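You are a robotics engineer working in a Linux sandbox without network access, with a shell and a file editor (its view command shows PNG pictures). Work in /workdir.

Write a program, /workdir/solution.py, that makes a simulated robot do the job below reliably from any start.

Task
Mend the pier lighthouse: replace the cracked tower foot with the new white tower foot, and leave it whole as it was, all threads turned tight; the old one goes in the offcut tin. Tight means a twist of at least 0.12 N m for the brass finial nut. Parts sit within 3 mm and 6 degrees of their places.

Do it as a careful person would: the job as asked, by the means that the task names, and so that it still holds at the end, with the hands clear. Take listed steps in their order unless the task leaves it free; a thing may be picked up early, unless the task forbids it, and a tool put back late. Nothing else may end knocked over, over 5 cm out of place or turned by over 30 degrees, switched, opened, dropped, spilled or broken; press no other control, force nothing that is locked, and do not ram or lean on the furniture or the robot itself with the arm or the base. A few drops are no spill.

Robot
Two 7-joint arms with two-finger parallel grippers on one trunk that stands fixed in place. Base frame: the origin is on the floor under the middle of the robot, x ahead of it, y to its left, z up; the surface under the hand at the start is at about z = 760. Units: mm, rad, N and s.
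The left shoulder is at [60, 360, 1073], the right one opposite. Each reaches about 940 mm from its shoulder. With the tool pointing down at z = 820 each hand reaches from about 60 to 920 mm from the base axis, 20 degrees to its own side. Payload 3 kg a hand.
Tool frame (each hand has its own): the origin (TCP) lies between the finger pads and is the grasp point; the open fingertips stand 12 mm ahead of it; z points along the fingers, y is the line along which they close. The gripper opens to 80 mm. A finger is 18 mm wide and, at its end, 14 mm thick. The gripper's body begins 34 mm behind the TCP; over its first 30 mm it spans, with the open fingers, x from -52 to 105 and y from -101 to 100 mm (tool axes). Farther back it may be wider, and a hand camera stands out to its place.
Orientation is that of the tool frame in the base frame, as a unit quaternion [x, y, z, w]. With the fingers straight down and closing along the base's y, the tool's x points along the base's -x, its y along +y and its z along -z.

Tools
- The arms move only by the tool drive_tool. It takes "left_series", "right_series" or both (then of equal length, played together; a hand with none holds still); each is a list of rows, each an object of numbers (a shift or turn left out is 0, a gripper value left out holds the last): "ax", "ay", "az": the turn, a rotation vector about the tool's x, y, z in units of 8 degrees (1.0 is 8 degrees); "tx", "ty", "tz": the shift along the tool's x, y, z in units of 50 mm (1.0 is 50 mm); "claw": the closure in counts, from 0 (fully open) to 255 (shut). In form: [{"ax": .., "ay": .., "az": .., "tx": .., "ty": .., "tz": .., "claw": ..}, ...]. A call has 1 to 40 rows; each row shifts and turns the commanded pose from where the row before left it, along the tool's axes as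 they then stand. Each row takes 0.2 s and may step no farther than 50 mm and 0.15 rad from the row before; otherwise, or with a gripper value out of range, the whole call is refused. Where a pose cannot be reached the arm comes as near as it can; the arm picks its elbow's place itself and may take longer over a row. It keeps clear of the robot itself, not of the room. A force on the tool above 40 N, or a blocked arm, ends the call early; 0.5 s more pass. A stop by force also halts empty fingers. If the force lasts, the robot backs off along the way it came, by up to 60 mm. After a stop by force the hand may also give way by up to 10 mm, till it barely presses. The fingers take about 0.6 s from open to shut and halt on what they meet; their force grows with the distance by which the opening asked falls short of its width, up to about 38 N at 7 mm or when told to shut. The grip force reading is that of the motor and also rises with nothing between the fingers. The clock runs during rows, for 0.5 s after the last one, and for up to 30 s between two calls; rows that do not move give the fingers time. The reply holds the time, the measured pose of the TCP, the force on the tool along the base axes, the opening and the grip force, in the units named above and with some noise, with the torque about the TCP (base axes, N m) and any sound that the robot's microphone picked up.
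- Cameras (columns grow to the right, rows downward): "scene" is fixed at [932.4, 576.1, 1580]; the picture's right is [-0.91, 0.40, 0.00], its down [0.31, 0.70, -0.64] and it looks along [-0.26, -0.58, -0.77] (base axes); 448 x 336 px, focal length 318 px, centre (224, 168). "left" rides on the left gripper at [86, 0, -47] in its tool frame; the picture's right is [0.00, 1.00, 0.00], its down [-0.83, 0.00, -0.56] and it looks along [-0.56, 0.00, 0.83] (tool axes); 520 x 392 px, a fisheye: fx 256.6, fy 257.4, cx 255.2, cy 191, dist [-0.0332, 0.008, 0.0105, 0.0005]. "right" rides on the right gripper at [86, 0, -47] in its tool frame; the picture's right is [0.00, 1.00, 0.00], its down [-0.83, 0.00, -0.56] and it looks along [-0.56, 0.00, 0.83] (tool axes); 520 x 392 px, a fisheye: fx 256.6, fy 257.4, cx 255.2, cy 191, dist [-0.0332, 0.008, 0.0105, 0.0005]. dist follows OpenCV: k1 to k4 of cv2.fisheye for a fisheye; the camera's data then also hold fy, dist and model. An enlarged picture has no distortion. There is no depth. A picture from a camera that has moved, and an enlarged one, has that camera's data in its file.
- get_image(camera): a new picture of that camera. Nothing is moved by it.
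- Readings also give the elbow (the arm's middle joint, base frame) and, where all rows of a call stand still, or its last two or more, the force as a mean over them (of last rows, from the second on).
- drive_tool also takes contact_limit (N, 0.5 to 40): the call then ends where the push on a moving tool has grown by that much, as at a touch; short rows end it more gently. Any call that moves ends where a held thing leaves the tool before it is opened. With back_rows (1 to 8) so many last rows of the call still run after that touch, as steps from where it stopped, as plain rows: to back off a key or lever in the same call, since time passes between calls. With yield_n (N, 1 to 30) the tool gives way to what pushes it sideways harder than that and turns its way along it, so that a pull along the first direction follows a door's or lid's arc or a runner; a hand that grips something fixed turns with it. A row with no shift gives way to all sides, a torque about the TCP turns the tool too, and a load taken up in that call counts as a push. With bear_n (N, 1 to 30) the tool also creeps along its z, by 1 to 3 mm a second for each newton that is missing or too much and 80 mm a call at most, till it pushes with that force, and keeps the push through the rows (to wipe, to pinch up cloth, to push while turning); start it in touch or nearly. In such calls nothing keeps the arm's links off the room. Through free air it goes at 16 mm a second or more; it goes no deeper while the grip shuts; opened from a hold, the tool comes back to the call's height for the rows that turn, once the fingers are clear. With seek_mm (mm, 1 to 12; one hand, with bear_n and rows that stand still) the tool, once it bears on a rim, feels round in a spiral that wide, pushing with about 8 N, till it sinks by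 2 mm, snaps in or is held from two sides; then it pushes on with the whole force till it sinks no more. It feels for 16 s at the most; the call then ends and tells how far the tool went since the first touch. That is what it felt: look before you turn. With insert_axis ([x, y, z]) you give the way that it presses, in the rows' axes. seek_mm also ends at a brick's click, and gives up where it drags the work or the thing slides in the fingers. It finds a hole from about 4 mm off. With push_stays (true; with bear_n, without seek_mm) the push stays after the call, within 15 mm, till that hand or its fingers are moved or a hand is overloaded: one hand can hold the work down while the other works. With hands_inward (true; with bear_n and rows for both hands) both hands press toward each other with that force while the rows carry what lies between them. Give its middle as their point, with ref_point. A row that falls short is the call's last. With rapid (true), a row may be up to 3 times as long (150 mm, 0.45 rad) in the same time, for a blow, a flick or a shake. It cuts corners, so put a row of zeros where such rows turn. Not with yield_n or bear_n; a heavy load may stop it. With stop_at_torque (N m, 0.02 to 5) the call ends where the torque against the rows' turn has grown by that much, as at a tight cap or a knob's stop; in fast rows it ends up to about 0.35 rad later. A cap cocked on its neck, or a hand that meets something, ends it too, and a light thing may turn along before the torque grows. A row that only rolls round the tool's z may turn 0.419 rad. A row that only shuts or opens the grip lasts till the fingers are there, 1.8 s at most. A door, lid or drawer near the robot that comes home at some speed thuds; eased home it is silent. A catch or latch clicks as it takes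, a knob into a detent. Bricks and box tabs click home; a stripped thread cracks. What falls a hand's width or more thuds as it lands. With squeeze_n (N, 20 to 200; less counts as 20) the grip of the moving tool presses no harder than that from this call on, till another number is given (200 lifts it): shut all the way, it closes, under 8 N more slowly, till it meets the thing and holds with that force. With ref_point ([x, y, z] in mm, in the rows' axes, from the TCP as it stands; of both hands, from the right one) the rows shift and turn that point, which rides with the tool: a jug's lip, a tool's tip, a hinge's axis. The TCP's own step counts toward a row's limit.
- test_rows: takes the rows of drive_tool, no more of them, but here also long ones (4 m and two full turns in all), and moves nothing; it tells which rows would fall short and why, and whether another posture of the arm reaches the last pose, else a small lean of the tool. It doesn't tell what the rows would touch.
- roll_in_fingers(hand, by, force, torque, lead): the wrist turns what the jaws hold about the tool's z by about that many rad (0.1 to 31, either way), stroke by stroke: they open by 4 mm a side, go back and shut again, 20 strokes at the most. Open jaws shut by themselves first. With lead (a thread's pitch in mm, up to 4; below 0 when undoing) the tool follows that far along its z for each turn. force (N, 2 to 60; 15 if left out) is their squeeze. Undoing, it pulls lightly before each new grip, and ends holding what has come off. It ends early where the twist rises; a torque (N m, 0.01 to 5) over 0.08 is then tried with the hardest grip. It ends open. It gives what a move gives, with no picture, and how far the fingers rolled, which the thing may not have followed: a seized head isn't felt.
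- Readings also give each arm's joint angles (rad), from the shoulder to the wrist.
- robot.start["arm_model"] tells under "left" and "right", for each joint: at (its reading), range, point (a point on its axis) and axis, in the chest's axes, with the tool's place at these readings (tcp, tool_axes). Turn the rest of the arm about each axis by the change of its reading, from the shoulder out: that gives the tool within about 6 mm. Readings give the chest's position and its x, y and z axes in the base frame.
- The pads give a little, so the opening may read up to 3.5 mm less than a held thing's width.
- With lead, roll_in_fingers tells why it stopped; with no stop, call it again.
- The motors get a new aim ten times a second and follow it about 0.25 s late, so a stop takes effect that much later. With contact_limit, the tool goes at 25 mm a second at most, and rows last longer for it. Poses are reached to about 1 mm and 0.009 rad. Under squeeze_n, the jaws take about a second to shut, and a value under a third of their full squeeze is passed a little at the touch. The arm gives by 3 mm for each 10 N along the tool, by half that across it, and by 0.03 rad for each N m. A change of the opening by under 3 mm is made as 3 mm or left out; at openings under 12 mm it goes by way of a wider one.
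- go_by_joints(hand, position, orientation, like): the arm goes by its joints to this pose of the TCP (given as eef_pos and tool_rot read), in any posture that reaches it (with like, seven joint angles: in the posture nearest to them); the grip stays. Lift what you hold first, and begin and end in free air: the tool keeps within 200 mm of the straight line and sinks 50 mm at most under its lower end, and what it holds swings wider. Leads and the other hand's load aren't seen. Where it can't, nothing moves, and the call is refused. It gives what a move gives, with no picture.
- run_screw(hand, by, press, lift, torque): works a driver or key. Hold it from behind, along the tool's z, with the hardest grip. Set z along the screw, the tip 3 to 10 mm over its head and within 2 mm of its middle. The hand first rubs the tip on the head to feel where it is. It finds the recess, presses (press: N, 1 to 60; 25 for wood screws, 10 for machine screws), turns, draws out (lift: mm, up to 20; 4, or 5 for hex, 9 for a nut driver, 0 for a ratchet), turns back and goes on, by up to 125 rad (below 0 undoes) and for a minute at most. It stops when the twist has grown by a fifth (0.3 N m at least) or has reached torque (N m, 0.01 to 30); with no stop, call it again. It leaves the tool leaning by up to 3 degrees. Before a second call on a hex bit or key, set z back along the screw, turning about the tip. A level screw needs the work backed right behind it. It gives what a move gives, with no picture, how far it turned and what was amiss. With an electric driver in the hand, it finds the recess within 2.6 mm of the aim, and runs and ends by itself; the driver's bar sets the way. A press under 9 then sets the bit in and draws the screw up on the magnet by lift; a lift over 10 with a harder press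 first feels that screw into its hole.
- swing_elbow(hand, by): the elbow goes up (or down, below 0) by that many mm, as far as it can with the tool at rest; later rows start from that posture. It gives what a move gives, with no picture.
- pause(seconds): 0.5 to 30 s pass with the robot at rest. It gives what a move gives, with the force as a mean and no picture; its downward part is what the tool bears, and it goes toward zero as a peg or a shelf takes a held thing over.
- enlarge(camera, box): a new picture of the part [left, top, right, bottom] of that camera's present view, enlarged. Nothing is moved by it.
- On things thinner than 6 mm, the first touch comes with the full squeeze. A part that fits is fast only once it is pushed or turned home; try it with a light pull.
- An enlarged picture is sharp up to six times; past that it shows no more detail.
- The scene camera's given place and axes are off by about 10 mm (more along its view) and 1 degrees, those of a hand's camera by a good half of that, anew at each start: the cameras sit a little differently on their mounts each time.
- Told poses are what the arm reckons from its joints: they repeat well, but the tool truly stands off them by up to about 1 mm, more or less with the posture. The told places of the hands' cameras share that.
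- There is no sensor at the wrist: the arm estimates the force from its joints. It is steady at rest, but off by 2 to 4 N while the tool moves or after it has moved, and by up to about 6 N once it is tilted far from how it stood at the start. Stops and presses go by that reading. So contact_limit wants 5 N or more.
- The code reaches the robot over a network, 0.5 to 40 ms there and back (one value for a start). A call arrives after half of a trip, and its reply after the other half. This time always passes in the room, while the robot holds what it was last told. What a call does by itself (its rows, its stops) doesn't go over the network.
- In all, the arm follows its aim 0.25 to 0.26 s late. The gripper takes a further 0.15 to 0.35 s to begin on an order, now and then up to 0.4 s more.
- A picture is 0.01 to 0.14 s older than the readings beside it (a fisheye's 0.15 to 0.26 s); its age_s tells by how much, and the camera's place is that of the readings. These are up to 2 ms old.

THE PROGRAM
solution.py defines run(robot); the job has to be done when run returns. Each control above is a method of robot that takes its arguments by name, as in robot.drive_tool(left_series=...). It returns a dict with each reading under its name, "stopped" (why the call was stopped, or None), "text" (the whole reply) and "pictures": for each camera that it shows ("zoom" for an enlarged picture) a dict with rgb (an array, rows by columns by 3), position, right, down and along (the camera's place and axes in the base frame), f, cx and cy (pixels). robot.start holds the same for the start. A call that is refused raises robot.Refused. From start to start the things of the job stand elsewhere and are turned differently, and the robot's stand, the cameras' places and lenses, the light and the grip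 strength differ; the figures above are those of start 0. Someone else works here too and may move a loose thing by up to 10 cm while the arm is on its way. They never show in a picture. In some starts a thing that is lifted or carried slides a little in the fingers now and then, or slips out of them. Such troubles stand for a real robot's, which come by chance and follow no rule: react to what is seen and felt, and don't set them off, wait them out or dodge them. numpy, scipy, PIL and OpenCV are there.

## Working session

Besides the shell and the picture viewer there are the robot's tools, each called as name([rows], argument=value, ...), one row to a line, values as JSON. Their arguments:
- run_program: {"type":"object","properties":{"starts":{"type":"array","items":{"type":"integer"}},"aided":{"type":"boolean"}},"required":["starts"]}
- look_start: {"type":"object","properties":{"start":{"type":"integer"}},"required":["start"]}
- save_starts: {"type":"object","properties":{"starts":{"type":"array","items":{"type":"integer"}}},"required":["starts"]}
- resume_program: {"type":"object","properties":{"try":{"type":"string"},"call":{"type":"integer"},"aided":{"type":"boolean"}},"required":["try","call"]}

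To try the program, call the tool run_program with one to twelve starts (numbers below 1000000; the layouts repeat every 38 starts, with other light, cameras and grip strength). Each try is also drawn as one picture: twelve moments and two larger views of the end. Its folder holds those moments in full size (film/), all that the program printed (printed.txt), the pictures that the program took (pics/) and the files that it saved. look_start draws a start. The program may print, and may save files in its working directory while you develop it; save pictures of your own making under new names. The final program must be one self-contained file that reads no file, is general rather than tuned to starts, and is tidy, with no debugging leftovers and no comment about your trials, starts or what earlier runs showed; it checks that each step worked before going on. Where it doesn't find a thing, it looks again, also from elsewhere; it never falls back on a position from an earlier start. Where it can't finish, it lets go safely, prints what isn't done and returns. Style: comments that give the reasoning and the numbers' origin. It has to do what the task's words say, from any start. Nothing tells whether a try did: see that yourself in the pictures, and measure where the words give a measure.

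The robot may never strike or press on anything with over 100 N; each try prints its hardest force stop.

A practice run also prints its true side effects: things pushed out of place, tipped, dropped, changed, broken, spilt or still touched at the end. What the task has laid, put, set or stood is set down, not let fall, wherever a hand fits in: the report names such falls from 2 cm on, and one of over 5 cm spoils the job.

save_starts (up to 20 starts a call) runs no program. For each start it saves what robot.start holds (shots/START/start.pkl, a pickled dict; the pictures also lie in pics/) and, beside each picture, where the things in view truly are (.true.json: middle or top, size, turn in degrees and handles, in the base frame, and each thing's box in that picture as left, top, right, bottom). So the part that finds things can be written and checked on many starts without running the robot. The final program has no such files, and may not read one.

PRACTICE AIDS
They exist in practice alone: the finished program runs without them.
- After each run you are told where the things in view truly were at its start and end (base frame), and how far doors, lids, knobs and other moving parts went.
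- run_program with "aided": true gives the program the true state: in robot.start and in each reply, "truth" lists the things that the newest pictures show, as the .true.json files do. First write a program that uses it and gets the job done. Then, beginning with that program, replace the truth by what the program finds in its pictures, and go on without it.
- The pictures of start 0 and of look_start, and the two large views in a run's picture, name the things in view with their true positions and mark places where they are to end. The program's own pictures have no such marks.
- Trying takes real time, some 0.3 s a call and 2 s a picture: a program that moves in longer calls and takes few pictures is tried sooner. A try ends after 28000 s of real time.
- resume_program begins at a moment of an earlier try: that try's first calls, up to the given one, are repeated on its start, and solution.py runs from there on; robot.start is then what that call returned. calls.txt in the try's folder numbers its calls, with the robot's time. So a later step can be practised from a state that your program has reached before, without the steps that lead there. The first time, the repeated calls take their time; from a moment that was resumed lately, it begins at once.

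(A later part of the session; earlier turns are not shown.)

View /workdir/runs/045_start4121/film.png

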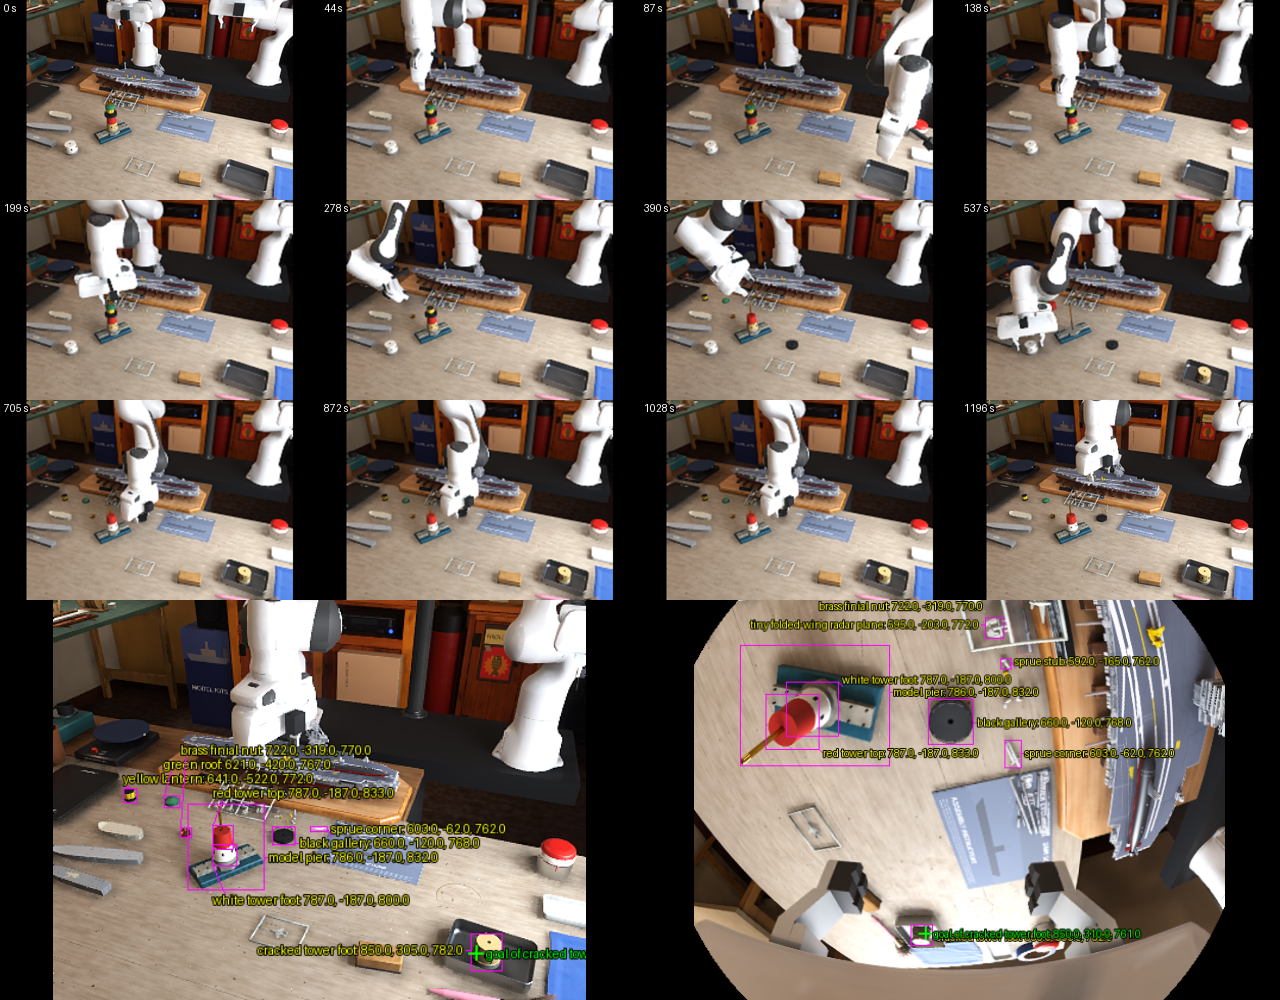

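```bash
cd /workdir && sed -n 330,700p solution.py
```

```text
    _, normals, clear = evidence(view, shape, pose)
    return np.linalg.eigvals(np.linalg.solve(normals.T @ normals + np.eye(2), normals.T * clear @ normals)).real.min()


def explained(view, shape, pose):
    """How much of the picture's edges a pose accounts for; lines that fall together count once."""
    places, _, clear = evidence(view, shape, pose)
    return (clear / np.exp(-(norm(places[:, None] - places) / 2) ** 2).sum(1)).sum()


def around(pose, spans, steps):
    """A grid of poses up to spans away."""
    ranges = [np.arange(-(span // step), span // step + 1) * step for span, step in zip(spans, steps)]
    return pose + np.stack(np.meshgrid(*ranges, indexing="ij"), -1).reshape(-1, len(pose))


def search(view, shape, pose, spans, step):
    """The best pose on a grid of this step; a turn counts by the way of a point 40 mm out."""
    poses = around(pose, spans, [step, step, step, step / 40, step / 40])
    return poses[match(view, shape, poses, 0.7 * step).argmax()]


def polish(views, shape, pose, doubt, slack=1.2, mount_doubt=np.zeros(6)):
    """Draw a shape onto the nearest edges of the pictures by least squares, with ever less slack.
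    Doubt says how far each figure of the pose, or of the camera's mount, may be off."""
    arm, doubt = views[0].arm, np.diag(np.r_[doubt, mount_doubt])
    first, ways = np.r_[pose, arm.mount], doubt[doubt.any(1)]
    shares = np.zeros(len(ways))

    def adopt(some):
        values = first + some @ ways
        arm.mount = values[-6:]
        return values[:-6]

    for width in np.geomspace(slack, 0.25, 16):
        stiffness, pull = np.eye(len(ways)), -shares
        for view in views:
            pose = adopt(shares)
            edges = shape.seen(view, pose)
            if len(edges) < 12:
                continue
            pixels, normals = drawn(view, edges, pose)
            steps = np.linspace(-2.5, 2.5, 31)[:, None]
            offsets = steps * max(width / view.pixel_size(pose[:3]), 1.2)
            weights = response(view.edge_field(0), pixels + offsets[..., None] * normals, normals)
            weights = weights.clip(0) ** 2 * np.exp(-steps ** 2 / 2) / 15
            slopes = np.array([((drawn(view, edges, adopt(shares + nudge))[0] - pixels) * normals).sum(1) * 1000
                               for nudge in np.eye(len(ways)) / 1000])
            stiffness += slopes * weights.sum(0) @ slopes.T
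            pull = pull + slopes @ (weights * offsets).sum(0)
        shares = shares + np.linalg.solve(stiffness, pull)
    return adopt(shares)


def fit(view, shape, poses, spans, step=1.5, doubt=None):
    """The pose that matches best within about spans of any of the given ones, and how well it does."""
    rough = [search(view, shape, pose, spans, step) for pose in np.atleast_2d(poses)]
    rough.sort(key=lambda pose: -match(view, shape, pose[None], 0.7 * step)[0])
    fine = [polish([view], shape, pose, doubt or spans, step) for pose in rough[:12]]
    return max(((pose, sureness(view, shape, pose)) for pose in fine), key=lambda pair: pair[1])


# -------------------------------------------------------------------------- the shapes
# All measured on enlarged pictures. The pier is a plate with an eight-sided plinth and two decks.

BORE = 2.9              # radius
RAILING = (22.5, 15)    # the gallery's top rail: radius and height
TIP = 145               # the rod's tip over the table
PIER_EDGES = [line((65, 32, 9), (-65, 32, 9), (-65, -32, 9), (65, -32, 9), (65, 32, 9), spacing=3),
              line(*[28.3 * towards(corner * TURN / 8) + 22 * UP for corner in range(9)], spacing=3),
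              *[line((25 * end, 11, 21), (63 * end, 11, 21), (63 * end, -11, 21), (25 * end, -11, 21), spacing=3)
                for end in (-1, 1)]]
TIN_RIM = line(*[(54.5 * np.sign(np.cos(angle)), 34.5 * np.sign(np.sin(angle)), 28) + 10 * towards(angle)
                 for angle in (np.arange(25) + 0.5) * TURN / 24], spacing=3)
TIN = Shape(edges=[TIN_RIM, TIN_RIM * (0.98, 0.98, 0.05)])     # its rim and its floor
ROD_TIP = Shape(((2.5, TIP - 8), (2.5, TIP - 1), (1.5, TIP)), [ring(2.5, TIP - 1), ring(1.5, TIP)])


def stacked(parts):
    return [(radius, part.seat + height) for part in parts for radius, height in part.outline]


def part_shape(part):
    corners = [*part.outline, (BORE, part.height)] + [RAILING] * (part is GALLERY)
    if part is NUT:     # its lowest corner is rounded off, and its top is closed
        corners = corners[1:-1]
    return Shape(part.outline, [ring(*corner) for corner in [*corners, (BORE, 0)]])


def tower_shape(parts):
    """The pier with these parts on its rod. The nut only hides things, since its height varies."""
    outline = stacked([part for part in parts if part is not NUT])
    corners = outline + [(RAILING[0], GALLERY.seat + RAILING[1])] * (GALLERY in parts)
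    return Shape(outline, PIER_EDGES + [ring(*corner) for corner in corners], stacked(parts))


def waist(part, pose):
    """The middle of the stretch where a part is wide enough to be gripped."""
    heights = [height for radius, height in part.outline if radius > 0.82 * part.radius]
    return placed((min(heights) + max(heights)) / 2 * UP, pose)[0]


def resting_poses(part, xy):
    """The ways in which a part can rest here: upright, on its head, or on a long side of its outline's hull."""
    corners = np.array([*part.outline] + [RAILING] * (part is GALLERY))
    ways = [(0, 0), (0, np.pi)]
    for low, high in combinations(corners, 2):
        out = np.array([high[1] - low[1], low[0] - high[0]])
        if norm(out) > 5 and ((corners - low) @ out).max() < 0.01:
            ways += [(yaw, np.arctan2(out[0], -out[1])) for yaw in YAWS]
    poses = []
    for direction, tilt in ways:
        pose = np.array([0, 0, TABLE + (corners @ [np.sin(tilt), -np.cos(tilt)]).max(), direction, tilt])
        poses.append(pose + [*(xy - waist(part, pose)[:2]), 0, 0, 0])
    return poses


def true_heading(view, part, pose, heading):
    """The heading nearest to the given one at which the part's dark marks lie as in the picture."""
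    if not part.marks:
        return heading
    (radius, height), angles = part.marks, np.radians(np.arange(360))
    out = np.array([towards(angle) for angle in angles])
    points = placed(height * UP, pose) + radius * out + np.arange(-2, 3)[:, None, None] * UP
    facing_camera = (out * (view.camera()[0] - points[0])).sum(1)
    if (facing_camera > 0).mean() * TURN < 1.25 * part.repeat:      # seen so steeply, it may show no whole mark
        return heading
    level = np.log(view.colours(points).mean((0, 2)) + 10)
    dark = grey_closing(level, int(np.degrees(part.repeat) / 2), mode="wrap") - level
    wave = facing_camera.clip(0) * view.shows(points[0]) * dark * np.exp(1j * angles * TURN / part.repeat)
    return heading + wrap(np.angle(wave.sum()) * part.repeat / TURN - heading, part.repeat)


def calibrate(views, shape, pose):
    """Find how the camera truly sits on the hand, from views of a thing that stands still.
    The camera's shift turns with the hand and the thing's place doesn't, which tells them apart."""
    step, total = 3, 0
    shifts = around(np.zeros(5), (15, 15, 27, 21, 21), [step] * 5)      # three of the camera, two of the thing
    for view in views:
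        scores = match(view, shape, around(pose, (36, 36, 36, 0, 0), [step] * 5), 0.7 * step).reshape(25, 25, 25)
        seeming = shifts[:, 3:] @ np.eye(2, 3) - shifts[:, :3] @ view.camera()[1].T
        total += map_coordinates(scores, (seeming.T + 36) / step, order=1)
    best = shifts[total.argmax()]
    views[0].arm.mount[:3], pose = best[:3], pose + [*best[3:], 0, 0, 0]
    for slack in (3, 1):
        pose = polish(views, shape, pose, (5, 5, 0, 0.1, 0), slack, (4, 4, 10, 1, 1, 1))
    return pose, min(match(view, shape, pose[None], 0.3)[0] for view in views)


# ------------------------------------------------------------- searching wide pictures

SEA = (-1.35, -0.75, -0.5)      # the colour of the pier's plate, as with the parts


def plan_match(view, edges, directions=(0.0,), slack=2.0):
    """How well level edges lie on the picture's, for each of their directions and each place on the plan."""
    rgb, shown = plan_view(view, edges[0, 0, 2])
    shown = cv2.erode(shown.astype(np.uint8), np.ones((5, 5)))
    field = blur(edge_directions(rgb) * shown[..., None], slack / CELL)
    field /= np.maximum(norm(field), 0.7)[..., None]    # a whole faint outline beats half a strong one
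    reach, layers = int(norm(edges[:, 0, :2]).max() / CELL) + 1, []
    for direction in directions:
        start, end = np.moveaxis(edges @ rotation(direction * UP).T, 1, 0)[..., :2]
        angle = 2 * np.arctan2(*(end - start).T[::-1])
        kernel = np.zeros((2 * reach + 1, 2 * reach + 1, 2), np.float32)
        np.add.at(kernel, tuple((start.T / CELL + reach).round().astype(int)), np.c_[np.cos(angle), -np.sin(angle)])
        layers.append(sum(cv2.filter2D(field[..., k], -1, kernel[..., k] / len(edges)) for k in (0, 1)))
    return np.array(layers)


def wood_colour(view):
    """The table's colour at each place. Against it, the lamps and the camera's cast drop out."""
    level, bare = np.log(plan_view(view, 0)[0] + 10), bare_table(view)[0]
    return (blur(level * bare[..., None], 35) + np.median(level[bare], 0) / 1000) / (blur(bare, 35) + 0.001)[..., None]


def likeness(rgb, wood, colour):
    """How much pixels look like a colour; the stronger a colour, the more it varies."""
    off = np.log(rgb + 10) - wood - colour
    shade = off.mean(-1)
    return np.exp(-(norm(off - shade[..., None]) / (0.13 + 0.25 * np.ptp(colour))) ** 4
                  - (shade / (0.3 + 0.4 * abs(np.mean(colour)))) ** 4)


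def patches(view, wood, colour, height, radius):
    """Where on the plan there is a patch of this colour and size at this height."""
    rgb, shown = plan_view(view, height)
    like = likeness(rgb, wood, colour) * shown
    return (blur(like, 0.5 * radius / CELL) - blur(like, 1.5 * radius / CELL)).clip(0)


def oblong_signs(view, outline):
    return plan_match(view, outline, np.arange(30) * np.pi / 30).max(0).clip(0) ** 3


def tin_signs(view):
    return oblong_signs(view, TIN_RIM)


def tower_signs(view, parts):
    """The sea's colour, together with the outline of its plate or the green and the red of the tower."""
    wood = wood_colour(view)
    tower = sum(patches(view, wood, part.colour, part.seat + 8, part.radius)
                for part in (TOWER_TOP, ROOF, ROOF) if part in parts)
    return np.sqrt(patches(view, wood, SEA, 8, 60)) * (oblong_signs(view, PIER_EDGES[0]) + tower)


def part_signs(view, part):
    """A round edge of the part's size, best round a patch of its colour; in shade, white looks like the table."""
    radius, height = max(part.outline, key=lambda corner: corner[0] + corner[1] / 2)
    roundness = plan_match(view, ring(radius, height))[0].clip(0)
    return roundness ** 2 * (0.2 + patches(view, wood_colour(view), part.colour, height, radius))


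def colour_share(view, part, pose):
    """How much of a part, if it had this pose, would have its colour."""
    points = placed(np.vstack([ring(0.6 * radius, height)[:, 0] for radius, height in part.outline]), pose)
    return likeness(view.colours(points[None]), on_plan(wood_colour(view), pose[:2]), part.colour).mean()


def peaks(layer, count):
    """The cells of the highest few summits on the plan, 30 mm apart or more."""
    tops = np.argwhere((layer == cv2.dilate(layer, np.ones((31, 31)))) & (layer > 0))
    return sorted(map(tuple, tops), key=lambda cell: -layer[cell])[:count]


# ---------------------------------------------------------------------------- the arms

def hand_balls(pos, rot, opening):
    """Balls (x, y, z, radius) that cover the fingers, the palm, the box on its back,
    the camera and the hand's neck; sizes as given and as the other hand's camera sees them."""
    balls = [(0, side * (opening / 2 + out), z, 10) for side in (-1, 1) for out, z in ((5, 4), (12, -20))]
    balls += [(x, y, z, 12) for x in (-12, 12) for y in range(-90, 91, 18) for z in (-45, -85)]
    balls += [(-44, y, z, 10) for y in (-8, 8) for z in (-53, -76)]
    balls += [(95, 0, -66, 24), (0, 0, -135, 65), (0, 0, -190, 50), (0, 0, -240, 50)]
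    balls = np.array(balls, float)
    return np.c_[pos + balls[:, :3] @ rot.T, balls[:, 3]]


class Arm:
    """One arm with its gripper and its camera."""

    def __init__(self, robot, name):
        self.robot, self.name = robot, name
        self.mount = np.zeros(6)    # how the camera truly sits, see View
        self.held = None            # the part in the fingers
        self.twist = 0.0            # its heading less the hand's
        self.lean = 0.0             # the hand's lean at which it is upright
        self.read(robot.start)
        model, chest = robot.start["arm_model"][name], np.array(robot.start["chest position"])
        self.home = np.array(model["at"])
        self.low, self.high = np.array(model["range"]).T
        self.pivots, self.axes = np.array(model["point"]) + chest, np.array(model["axis"])
        self.home_pos, self.home_rot = np.array(model["tcp"]) + chest, np.array(model["tool_axes"]).T
        self.shoulder = self.pivots[1]
        self.easy_yaw = yaw_of(self.rot) + self.rolled - np.arctan2(*(self.pos - self.shoulder)[1::-1])

    def read(self, reply):
        self.pos = np.array(reply[self.name + "_eef_pos"])
        self.rot = Rotation.from_quat(reply[self.name + "_tool_rot"]).as_matrix()
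        self.joints = np.array(reply[self.name + "_joint angles"])
        self.gap = reply[self.name + "_finger_gap"]

    def chain(self, joints):
        """The tool's pose and each joint's point and axis at these joint angles."""
        rot, shift, pivots, axes = np.eye(3), np.zeros(3), [], []
        for pivot, axis, angle in zip(self.pivots, self.axes, joints - self.home):
            pivots.append(rot @ pivot + shift)
            axes.append(rot @ axis)
            step = rotation(axis * angle)
            shift, rot = shift + rot @ (pivot - step @ pivot), rot @ step
        return rot @ self.home_pos + shift, rot @ self.home_rot, np.array(pivots), np.array(axes)

    def posture(self, pos, rot):
        """Joint angles for a pose, elbow up, and their room to the limits (< 0: out of reach)."""
        middle, half = (self.low + self.high) / 2, (self.high - self.low) / 2
        best = self.joints, -1.0
        for roll in (-1.7, 1.7):
            joints = np.r_[self.home[:6], middle[6] + roll]
            for count in range(50):
                here, turned, pivots, axes = self.chain(joints)
                miss = np.r_[(pos - here) / 300, cv2.Rodrigues(rot @ turned.T)[0].ravel()]
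                slope = np.vstack([np.cross(axes, here - pivots).T / 300, axes.T])
                inverse = slope.T @ np.linalg.inv(slope @ slope.T + 1e-3 * np.eye(6))
                wish = np.zeros(7)
                if count < 40:      # the last rounds only close the miss
                    wish = -0.5 * ((joints - middle) / half) ** 5
                    wish[:3] += np.cross(axes[:3], pivots[3] - pivots[:3])[:, 2] / 1000
                step = inverse @ (miss - slope @ wish) + wish
                joints = np.clip(joints + step / max(1, 2 * np.abs(step).max()), self.low, self.high)
            # The elbow (joint 4) is straight at 0.47, well before its own limit.
            room = min((half - np.abs(joints - middle)).min(), abs(joints[3] - 0.47) + 0.05)
            if norm(miss) < 0.004 and room > best[1]:
                best = joints, room
        return best

    def nearest(self, pos):
        """The place nearest to this one where the upright hand has room to turn; it reaches to about 790 mm."""
        out = pos[:2] - self.shoulder[:2]
        return at(self.shoulder[:2] + out * np.clip(norm(out), 380, 755) / norm(out), pos[2])

    def wrist_balls(self, joints):
        """Balls (x, y, z, radius) that cover the wrist and the forearm, which bulges to one side."""
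        _, _, pivots, axes = self.chain(joints)
        wrist, side = pivots[5], -axes[5]
        back = axes[4] * np.sign(axes[4] @ (pivots[3] - wrist))
        return np.array([[*(wrist + aside * side + behind * back), 52]
                         for aside, behind in ((-20, 0), (10, 0), (45, 0), (80, 0), (70, 60), (55, 120), (0, 200))])

    def rows(self, poses, step=45.0, long_way=False, pace=0.14):
        """Rows from the present pose through the given ones, in straight lines."""
        rows, pos, rot = [], self.pos, self.rot
        for goal, goal_rot in poses:
            yaw = wrap(yaw_of(goal_rot) - yaw_of(rot))
            if long_way and abs(yaw) > 0.2:
                yaw -= TURN * np.sign(yaw)
            swing = rotation_vector(rotation(-yaw * UP) @ goal_rot @ rot.T)
            count = int(max(norm(goal - pos) / step, np.hypot(yaw, norm(swing)) / pace)) + 1
            stride, first = (goal - pos) / count, rot
            for share in np.arange(1, count + 1) / count:
                turned = rotation(share * yaw * UP) @ rotation(share * swing) @ first
                values = np.r_[rot.T @ stride / 50, np.degrees(rotation_vector(rot.T @ turned)) / 8]
                rows.append(dict(zip(("tx", "ty", "tz", "ax", "ay", "az"), values.tolist())))
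                rot = turned
            pos = goal
        return rows

    def drive(self, rows, **options):
        """Play rows; False if they were cut short by a touch or by the arm's reach."""
        for first in range(0, len(rows), 40):
            reply = self.robot.drive_tool(**{self.name + "_series": rows[first:first + 40]}, **options)
            self.read(reply)
            if self.held and (self.gap < self.held.width / 2 or "left the tool" in reply["text"]):
                part, self.held = self.held, None
                raise Setback("the %s slipped out of the fingers" % part.name)
            if reply["stopped"] or "out of reach" in reply["text"]:
                return False
        return True

    def move(self, pos, rot=None, step=45.0, long_way=False, **options):
        if not self.drive(self.rows([(pos, self.rot if rot is None else rot)], step, long_way), **options):
            raise Blocked("the %s arm was stopped on its way" % self.name)

    def rise(self, height):
        """Go straight up. If a joint runs out on the way, the hand turns and draws in a little to ease it."""
        if self.pos[2] < height - 2 and not self.drive(self.rows([(at(self.pos, height), self.rot)], 20.0)):
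            eased = self.chain(np.clip(self.joints, self.low + 0.3, self.high - 0.3))[1]
            self.move(at(0.97 * self.pos + 0.03 * self.shoulder, height), eased, step=20.0)

    def swing(self, pos, rot, then=()):
        """Go to a pose, turning whichever way round lets the arm also reach the places to come."""
        for long_way in (False, True):
            rows = self.rows([(place, rot) for place in (pos, *then)], 120.0, long_way, pace=0.3)
            if "every row is in reach" in self.robot.test_rows(**{self.name + "_series": rows})["text"]:
                self.move(pos, rot, long_way=long_way)
                return True
        return False

    def unwind(self, pos, rot, like):
        """Change the posture by a joint move. It may sag by 50 mm, so it is made that much higher."""
        self.swing(at(self.pos, max(self.pos[2], CLEAR + 50)), self.rot)
        try:
            self.read(self.robot.go_by_joints(
                hand=self.name, position=at(pos, max(pos[2], CLEAR + 50)).tolist(),
                orientation=Rotation.from_matrix(rot).as_quat().tolist(), like=like.tolist()))
        except self.robot.Refused:
            return False
        return True

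    def travel(self, pos, rot, work=None):
        """Go to a pose over the top of things, in a posture that also gets down to the work and up again."""
```

```bash
cd /workdir && sed -n 700,1060p solution.py
```

```text
        """Go to a pose over the top of things, in a posture that also gets down to the work and up again."""
        self.rise(CLEAR)
        work = pos if work is None else work
        # Upright, at half the reach and with the last joint mid-range, the hand can turn every way.
        bearing = np.arctan2(*(pos + self.pos - 2 * self.shoulder)[1::-1])
        hub = at(self.shoulder + 520 * towards(bearing), CLEAR + 50), facing(bearing + self.easy_yaw)
        detours = (lambda: True,
                   lambda: self.swing(*hub) or self.unwind(*hub, self.posture(*hub)[0]),
                   lambda: self.unwind(pos, rot, self.posture(work, rot)[0]),
                   lambda: self.unwind(hub[0], rot, self.posture(work, rot)[0]))

        def arrive():
            return any(detour() and self.swing(pos, rot, (work, at(work, pos[2]))) for detour in detours)

        arrived = arrive()
        # An elbow that passes over the shoulder can take the first joint half a turn round, to the end of
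        # its range. At the hub the upper arm stands upright, so there it turns back with the hand at rest.
        if abs(self.joints[0]) > 2:
            self.swing(*hub)
            self.unwind(*hub, self.posture(*hub)[0])
            arrived = arrive()
        if not arrived:
            raise Blocked("the %s arm has no way to its place" % self.name)

    def feel_down(self, pos, rot, step=2.0):
        """Sink to pos or onto what is in the way; returns by how much it stays above pos."""
        touch = np.inf
        # Joint friction shifts the force reading by up to 8 N, so a touch is more, and is felt twice.
        while not self.drive(self.rows([(pos, rot)], step), contact_limit=9) and touch - self.pos[2] > 1:
            touch = self.pos[2]
            self.move(self.pos + 2 * UP, rot)
        return self.pos[2] - pos[2]

    def open(self, width):
        """Fingertips that drag on the table are halted by a force stop; they then try a little higher."""
        for _ in range(3):
            if self.drive([{"claw": int(255 * (1 - min(width, 80) / 80))}]):
                return
            self.move(self.pos + 1.5 * UP)
        raise Blocked("the %s hand's fingers were stopped" % self.name)

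    def shut(self):
        self.open(0)

    def grip(self, part, heading):
        """Shut the fingers on a part, and check by their opening that they have it."""
        self.shut()
        if abs(self.gap - part.width) > 3:
            self.open(part.width + 16)
            raise Setback("the fingers missed the %s" % part.name)
        self.held, self.twist, self.lean = part, heading - yaw_of(self.rot), np.arcsin(self.rot[2, 0])

    def release(self, margin=16):
        self.held = None
        self.open(self.gap + margin)

    def roll(self, angle, advance=0.0):
        """Rows that roll about the fingers' axis (clockwise from above) and advance along it."""
        count = int(abs(angle) / 0.41) + 1
        return [{"az": float(np.degrees(angle) / 8 / count), "tz": float(advance / 50 / count)}] * count

    def wind(self, angle, torque, pitch):
        """Screw on what is between the fingers, and let go; True if it resisted with this torque."""
        reply = self.robot.roll_in_fingers(hand=self.name, by=angle, force=60, torque=torque, lead=pitch)
        self.read(reply)
        return "rose to the torque" in (reply["stopped"] or "")

    @property
    def rolled(self):
        """How far the last joint stands clockwise from the middle of its range."""
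        return (self.joints[6] - (self.low[6] + self.high[6]) / 2) * np.sign(self.axes[6] @ self.home_rot[:, 2])

    def rest(self):
        """Up and out to its own side, where the other arm has room."""
        place = at(self.shoulder * [1, 1.2, 1] + [340, 0, 0], TABLE + 340)
        if norm(self.pos - place) > 20:
            self.travel(place, facing(0))

    def look(self):
        """A wide picture. It lags by a quarter second, so the arm first stands still."""
        self.drive(STILL)
        return View(self.robot.get_image(camera=self.name)["pictures"][self.name], self)

    def look_at(self, points):
        """An enlarged picture that takes in these points."""
        self.drive(STILL)
        lens = dict(self.robot.start["pictures"][self.name], position=self.pos + self.rot @ CAMERA)
        turned = self.rot @ Rotation.from_quat(self.robot.start[self.name + "_tool_rot"]).as_matrix().T
        for axis in ("right", "down", "along"):
            lens[axis] = turned @ lens[axis]
        pixels, size = View(lens, self).project(np.array(points)), np.array(lens["rgb"].shape[1::-1])
        half = np.clip(np.ptp(pixels, axis=0).max() / 2, 44, size[1] / 2 - 1)     # sharp up to six times
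        middle = np.clip((pixels.min(0) + pixels.max(0)) / 2, half, size - half)
        box = [int(side) for side in np.r_[middle - half, middle + half]]
        return View(self.robot.enlarge(camera=self.name, box=box)["pictures"]["zoom"], self)


# --------------------------------------------------------------------------- the bench

def turns(pos, liked, lean, step=YAWS[1], cost=0.0):
    """Options (cost, TCP, orientation) for a hand at pos, turned from the liked yaw in such steps."""
    return [(cost + 0.8 * np.sqrt(abs(wrap(turn))), pos, facing(liked + turn, lean))
            for turn in np.arange(0, TURN - 0.01, step)]


def shunning(options, pos, rot, within):
    """The options again, at a higher cost for those that are like a pose that has failed."""
    return [(cost + 10 * (norm(place - pos) < within and norm(rotation_vector(turned @ rot.T)) < 0.4), place, turned)
            for cost, place, turned in options]


class Bench:
    """What is known to be on the table, and where a hand has room among it."""

    def __init__(self):
        self.pier = self.tin = None             # their poses; the rod stands on the pier's middle
        self.stack = [OLD_FOOT, *UPPER_PARTS]   # on the rod, from below
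        self.places = {}                        # the poses of the parts on the table or in the tin
        self.headings = {}                      # how these are turned about their axes
        self.bare_votes = self.all_votes = 0.0
        self.free = None                        # distance to the nearest thing; < 0 within things

    def note(self, view):
        bare, weight = bare_table(view)
        self.bare_votes, self.all_votes = self.bare_votes + bare * weight, self.all_votes + weight
        bare = (self.bare_votes > 0.6 * self.all_votes + 0.01).astype(np.uint8)
        outside, inside = (cv2.distanceTransform(mask, cv2.DIST_L2, 5) for mask in (bare, 1 - bare))
        self.free = CELL * (outside - inside)

    def posts(self, but):
        """The known things as upright cylinders (x, y, radius, height), the rod and its stack first."""
        stack_height = OLD_FOOT.seat + sum(part.height for part in self.stack)
        posts = [(*self.pier[:2], 12, TIP + 10), (*self.pier[:2], 24, stack_height)]
        posts += [(*(self.pier[:3] + step * towards(self.pier[3]))[:2], 14, 24) for step in (-55, -35, 35, 55)]
        posts += [(x, y, 2, z - TABLE) for x, y, z in placed(TIN_RIM[::3, 0], self.tin)]
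        posts += [(*waist(part, pose)[:2], part.radius, max(part.height, 16))
                  for part, pose in self.places.items() if part is not but]
        return np.array(posts)

    def crowding(self, balls, posts, pos):
        """A cost for coming within 15 mm of known things, and a milder one for the others,
        which are taken to be the taller the wider they are."""
        if norm(pos[:2] - self.pier[:2]) < 10:      # working on the tower itself
            posts = posts[2:]
        beside = np.maximum(norm(balls[:, None, :2] - posts[:, :2]) - posts[:, 2], 0)
        above = np.maximum(balls[:, 2:3] - TABLE - posts[:, 3], 0)
        room = (np.hypot(beside, above) - balls[:, 3:]).min()
        rims = balls[:, :2] + 0.8 * balls[:, 3:] * np.array([[towards(yaw)[:2]] for yaw in YAWS[::4]])
        known = ((norm(rims[..., None, :] - posts[:, :2]) - posts[:, 2]).min(-1) < 45) | (norm(rims - pos[:2]) < 45)
        guessed = np.clip(10 - 2 * on_plan(self.free, rims), 0, 170) * ~known
        return (max(15 - room, 0) / 5) ** 3 + 6 * ramp(TABLE + guessed - balls[:, 2] + balls[:, 3], 0, 80).max()

    def stance(self, arm, part, options):
        """The TCP and orientation, among the options, that leave the hand and the arm's joints most room."""
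        posts, best = self.posts(part), (np.inf, None, None)
        options = [(cost + self.crowding(hand_balls(pos, rot, part.width + 14), posts, pos), pos, rot)
                   for cost, pos, rot in options]
        for cost, pos, rot in sorted(options, key=lambda option: option[0]):
            if cost > best[0] - 0.2:
                break
            joints, room = arm.posture(pos, rot)
            if room > 0:
                room = min(room, arm.posture(at(pos + ASIDE * towards(yaw_of(rot)), CLEAR), rot)[1])
            cost += 10 * ramp(room, 0.6, 0) ** 3 + 3 * self.crowding(arm.wrist_balls(joints), posts, pos)
            if room > 0 and cost < best[0]:
                best = cost, pos, rot
        if best[1] is None:
            raise Trouble("the %s hand can't reach the place of the %s" % (arm.name, part.name))
        return best[1:]

    def free_spots(self, arms, room=50, farthest=750):
        """The best few (cost, place) to stand a part: on bare table, apart, in easy reach and near the pier."""
        spots = PLAN[::10, ::10].reshape(-1, 2)
        cost = 20 * ramp(on_plan(self.free, spots), room, 10) ** 2 + norm(spots - self.pier[:2]) / 250
        # The palm sweeps 100 mm round the part, so wide things, which may be tall, are given more room.
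        widest = np.min([on_plan(self.free, spots + 120 * towards(yaw)[:2]) for yaw in YAWS], 0)
        cost += 2 * ramp(widest, -10, -60)
        keep_off = [(self.pier, 130), (self.tin, 130)]
        for pose, apart in keep_off + [(pose, 120 if part is NEW_FOOT else 70) for part, pose in self.places.items()]:
            cost += 20 * ramp(norm(spots - pose[:2]), apart, apart - 25) ** 2
        for arm in arms:
            out = norm(spots - arm.shoulder[:2])
            cost += 10 * ramp(np.maximum(350 - out, out - farthest), 0, 150) ** 2
        return [(cost[index], spots[index]) for index in np.argsort(cost)[:20]]


# ---------------------------------------------------------------------- finding things

REACH = 810     # from the shoulder; farther out a hand can't lean every way
LOOKOUTS = [np.array([x, y]) for x in (450, 800) for y in (-600, -250, 100, 450)]
# A thing that is there matches by about 0.6, and one that isn't by about 0.1.
# More is asked of a thing that is sought among lookalikes.
THERE, SURELY_THERE = 0.3, 0.4


class Eyes:
    """Finds the things with the hands' cameras and keeps the bench's knowledge of them up to date."""

    def __init__(self, arms, bench):
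        self.arms, self.bench, self.active = arms, bench, arms[0]
        self.workers = arms     # after the survey, only those with a calibrated camera

    def use(self, arm):
        """One arm works at a time, with the other out of its way."""
        for other in self.arms:
            if other is not arm:
                other.rest()
        self.active = arm
        return arm

    def arm_for(self, place, liked):
        return min(self.workers, key=lambda arm: max(norm(place[:2] - arm.shoulder[:2]), REACH) - (arm is liked))

    def look_over(self, spot, yaw):
        """A wide picture with the spot near its middle: the camera looks 34 degrees ahead of the fingers."""
        if not self.active.held:
            self.active.open(max(self.active.gap + 5, 38))      # the fingers may be shut on the rod
        arm = self.use(self.arm_for(spot, self.active))
        arm.travel(arm.nearest(at(spot, TABLE + 270) - 90 * towards(yaw)), facing(yaw))
        if not arm.held:
            arm.open(80)
        view = arm.look()
        self.bench.note(view)
        return view

    def likely_places(self, name, near, signs):
        """Yield (picture, place) from three sides of where a thing should be, then from all over the table."""
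        lookouts = [(near[:2], yaw) for yaw in (0, 1.1, -1.1)]
        lookouts += [(spot, 0) for spot in sorted(LOOKOUTS, key=lambda spot: norm(spot - near[:2]))]
        for spot, yaw in lookouts:
            try:
                view = self.look_over(spot, yaw)
            except Blocked:
                continue
            for cell in peaks(signs(view) * np.exp(-(norm(PLAN - spot) / 350) ** 2), 8):
                yield view, PLAN[cell]
        raise Trouble("the %s is nowhere to be seen" % name)

    def find_oblong(self, name, near, signs, shape, top, enough):
        """Find the pier or the tin. The first of them that a camera sees also serves to calibrate it."""
        for wide, xy in self.likely_places(name, near, signs):
            arm, raw = wide.arm, not wide.arm.mount.any()
            view = arm.look_at(cage(xy, 95, 0, top))
            poses = [standing(xy, 0, near[3] + turn) for turn in np.arange(-3, 3) * np.pi / 6]
            pose, score = fit(view, shape, poses, (27, 27, 27 * raw, 0.26, 0), 4.5)
            if score > enough and view.shows(placed(shape.edges[0][:, 0], pose)).mean() > 0.7:
                return self.calibrate_on(view, shape, standing(pose, 0, pose[3]), top) if raw else pose

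    def calibrate_on(self, view, shape, pose, top):
        arm, views = view.arm, [view]
        arm.travel(arm.nearest(at(pose, CLEAR + 25)), facing(0))
        for roll, height in ((-2.35, 80), (-0.8, 25), (2.35, 80), (0.8, 25)):
            arm.move(at(arm.pos, TABLE + top + height))
            arm.drive(arm.roll(roll - arm.rolled))
            views.append(arm.look_at(cage(pose, 75, 0, 28) + cage(pose, 30, top, top)))
        pose, score = calibrate(views, shape, pose)
        if score < THERE:
            arm.mount = np.zeros(6)
            raise Setback("the pictures for calibrating the %s camera disagree" % arm.name)
        return pose

    def find_tower(self):
        stack = self.bench.stack
        self.bench.pier = self.find_oblong("lighthouse", self.bench.pier, lambda view: tower_signs(view, stack),
                                           tower_shape(stack), NUT.seat + NUT.height, THERE)

    def find_tin(self):
        self.bench.tin = self.find_oblong("offcut tin", self.bench.tin, tin_signs, TIN, 80, SURELY_THERE)

    def survey(self, views):
        """Find everything, beginning with the first pictures, whose cameras disagree by some 20 mm."""
        def best_place(signs):
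            layer = sum(blur(cv2.dilate(signs(view), np.ones((9, 9))), 3) for view in views)
            return standing(PLAN[np.unravel_index(layer.argmax(), layer.shape)])

        bench = self.bench
        for view in views:
            bench.note(view)
        bench.tin, bench.pier = best_place(tin_signs), best_place(lambda view: tower_signs(view, bench.stack))
        self.active = self.arm_for(bench.tin, self.active)      # if it can, one arm does it all
        self.find_tower()
        self.find_tin()
        self.workers = [arm for arm in self.arms if arm.mount.any()]
        self.find_part(NEW_FOOT, bench.pier)

    def find_part(self, part, near):
        """Find a part that isn't where it was: back on the rod, or on the table whichever way up.
        A weak match counts once a picture from elsewhere shows both its ends in the same places."""
        bench, shape, looked_at, hints = self.bench, part_shape(part), None, []
        its_turn = part.seat == OLD_FOOT.seat + sum(below.height for below in bench.stack)
        for wide, xy in self.likely_places(part.name, near, lambda view: part_signs(view, part)):
            if its_turn and wide is not looked_at and norm(near[:2] - bench.pier[:2]) < 60:
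                looked_at = wide
                if self.height_on_rod(wide.arm.look_at(cage(bench.pier, 30, 20, 160)), part) is not None:
                    return bench.stack.append(part)
            if any(norm(xy - pose[:2]) < 25 for pose in [bench.pier, *bench.places.values()]):
                continue
            view = wide.arm.look_at(cage(xy, part.radius + 20, 0, part.height))
            pose, score = fit(view, shape, resting_poses(part, xy), (15, 15, 0, 0, 0), 1.0, (5, 5, 0, 0.2, 0))
            if score > THERE and colour_share(wide, part, pose) > 0.15:
                ends = placed(np.outer((0, part.height), UP), pose)
                if score > SURELY_THERE or any(by is not wide and norm(ends - seen).max() < 3 for by, seen in hints):
                    bench.places[part] = pose
                    return self.note_heading(view, part, pose)
                hints.append((wide, ends))

    def watch_tower(self, arm, also=(), turned=(-0.3, 0, 0.3)):
        """Look at the tower, and also at some more points, from where the hand is. The pier is loose:
        it creeps while it is worked on, and may have turned by about one of the given angles."""
        bench = self.bench
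        view = arm.look_at(cage(bench.pier, 26, 0, 160) + list(also))
        poses = [bench.pier + [0, 0, 0, turn, 0] for turn in turned]
        pose, score = fit(view, tower_shape(bench.stack), poses, (6, 6, 0, 0.15, 0))
        if score < THERE:
            self.find_tower()
            raise Setback("the pier wasn't where it had been")
        bench.pier = pose
        return view

    def height_on_rod(self, view, part):
        """How far over its seat a part sits on the rod; None if it isn't there. Held, it shows less of itself."""
        pose, score = fit(view, part_shape(part), standing(self.bench.pier, part.seat + 3), (1, 1, 6, 0, 0), 1.0)
        return pose[2] - TABLE - part.seat if score > (THERE / 2 if view.held else THERE) else None

    def watch_part(self, arm, part, pose):
        """The exact pose of a part that should stand under the open hand."""
        view = arm.look_at(cage(pose, 42, 0, part.height))
        pose, score = fit(view, part_shape(part), pose, (7.5, 7.5, 1, 0, 0))
        if score < THERE:
            raise Setback("the %s wasn't where it had been" % part.name)
        self.note_heading(view, part, pose)
        return pose

    def note_heading(self, view, part, pose):
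        self.bench.headings[part] = true_heading(view, part, pose, self.bench.headings.get(part, self.bench.pier[3]))


def held_pose(view, part):
    """How a part sits in the fingers, and how well that matches. It can slide along the pads and tilt
    between them; a tapered one can also tilt toward one of them."""
    shape, yaw, found = part_shape(part), yaw_of(view.rot), []
    undersides = around(-part.grip * UP, (9, 0, 7.5), (1.5, 1.5, 1.5))
    for tilt in np.linspace(-0.24, 0.24, 9):
        poses = np.array([[*place, yaw, tilt, 0] for place in placed(undersides, np.r_[view.pos, yaw, tilt])])
        doubt = (2, 2, 2, 0, 0.05, 0.05 * (part in (NEW_FOOT, TOWER_TOP)))
        found.append(polish([view], shape, poses[match(view, shape, poses, 1).argmax()], doubt))
    # Tilted into the line of sight, all its rings would match the top one. So the fits are
    # compared by how much of the picture they account for; in doubt, less tilt wins.
    pose = max(found, key=lambda pose: explained(view, shape, pose) * (1 - norm(pose[4:])))
    return pose, match(view, shape, pose[None], 0.3)[0]


# ----------------------------------------------------------------------------- the job

PITCH = 0.8             # of the rod's M5 thread
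THREAD = 6 * PITCH      # the nut is held by six turns; pictures give its height to about 1 mm
STROKE = 5.1            # the last joint's range, less a margin
PRESS = 7 * GIVE        # 7 N on the nut keep the loose pier from turning along, and start the thread
NUT_OPEN = 38           # the fingers swing back round the nut with 9 mm to spare
TIGHT = 0.12            # N m, as the task asks
```

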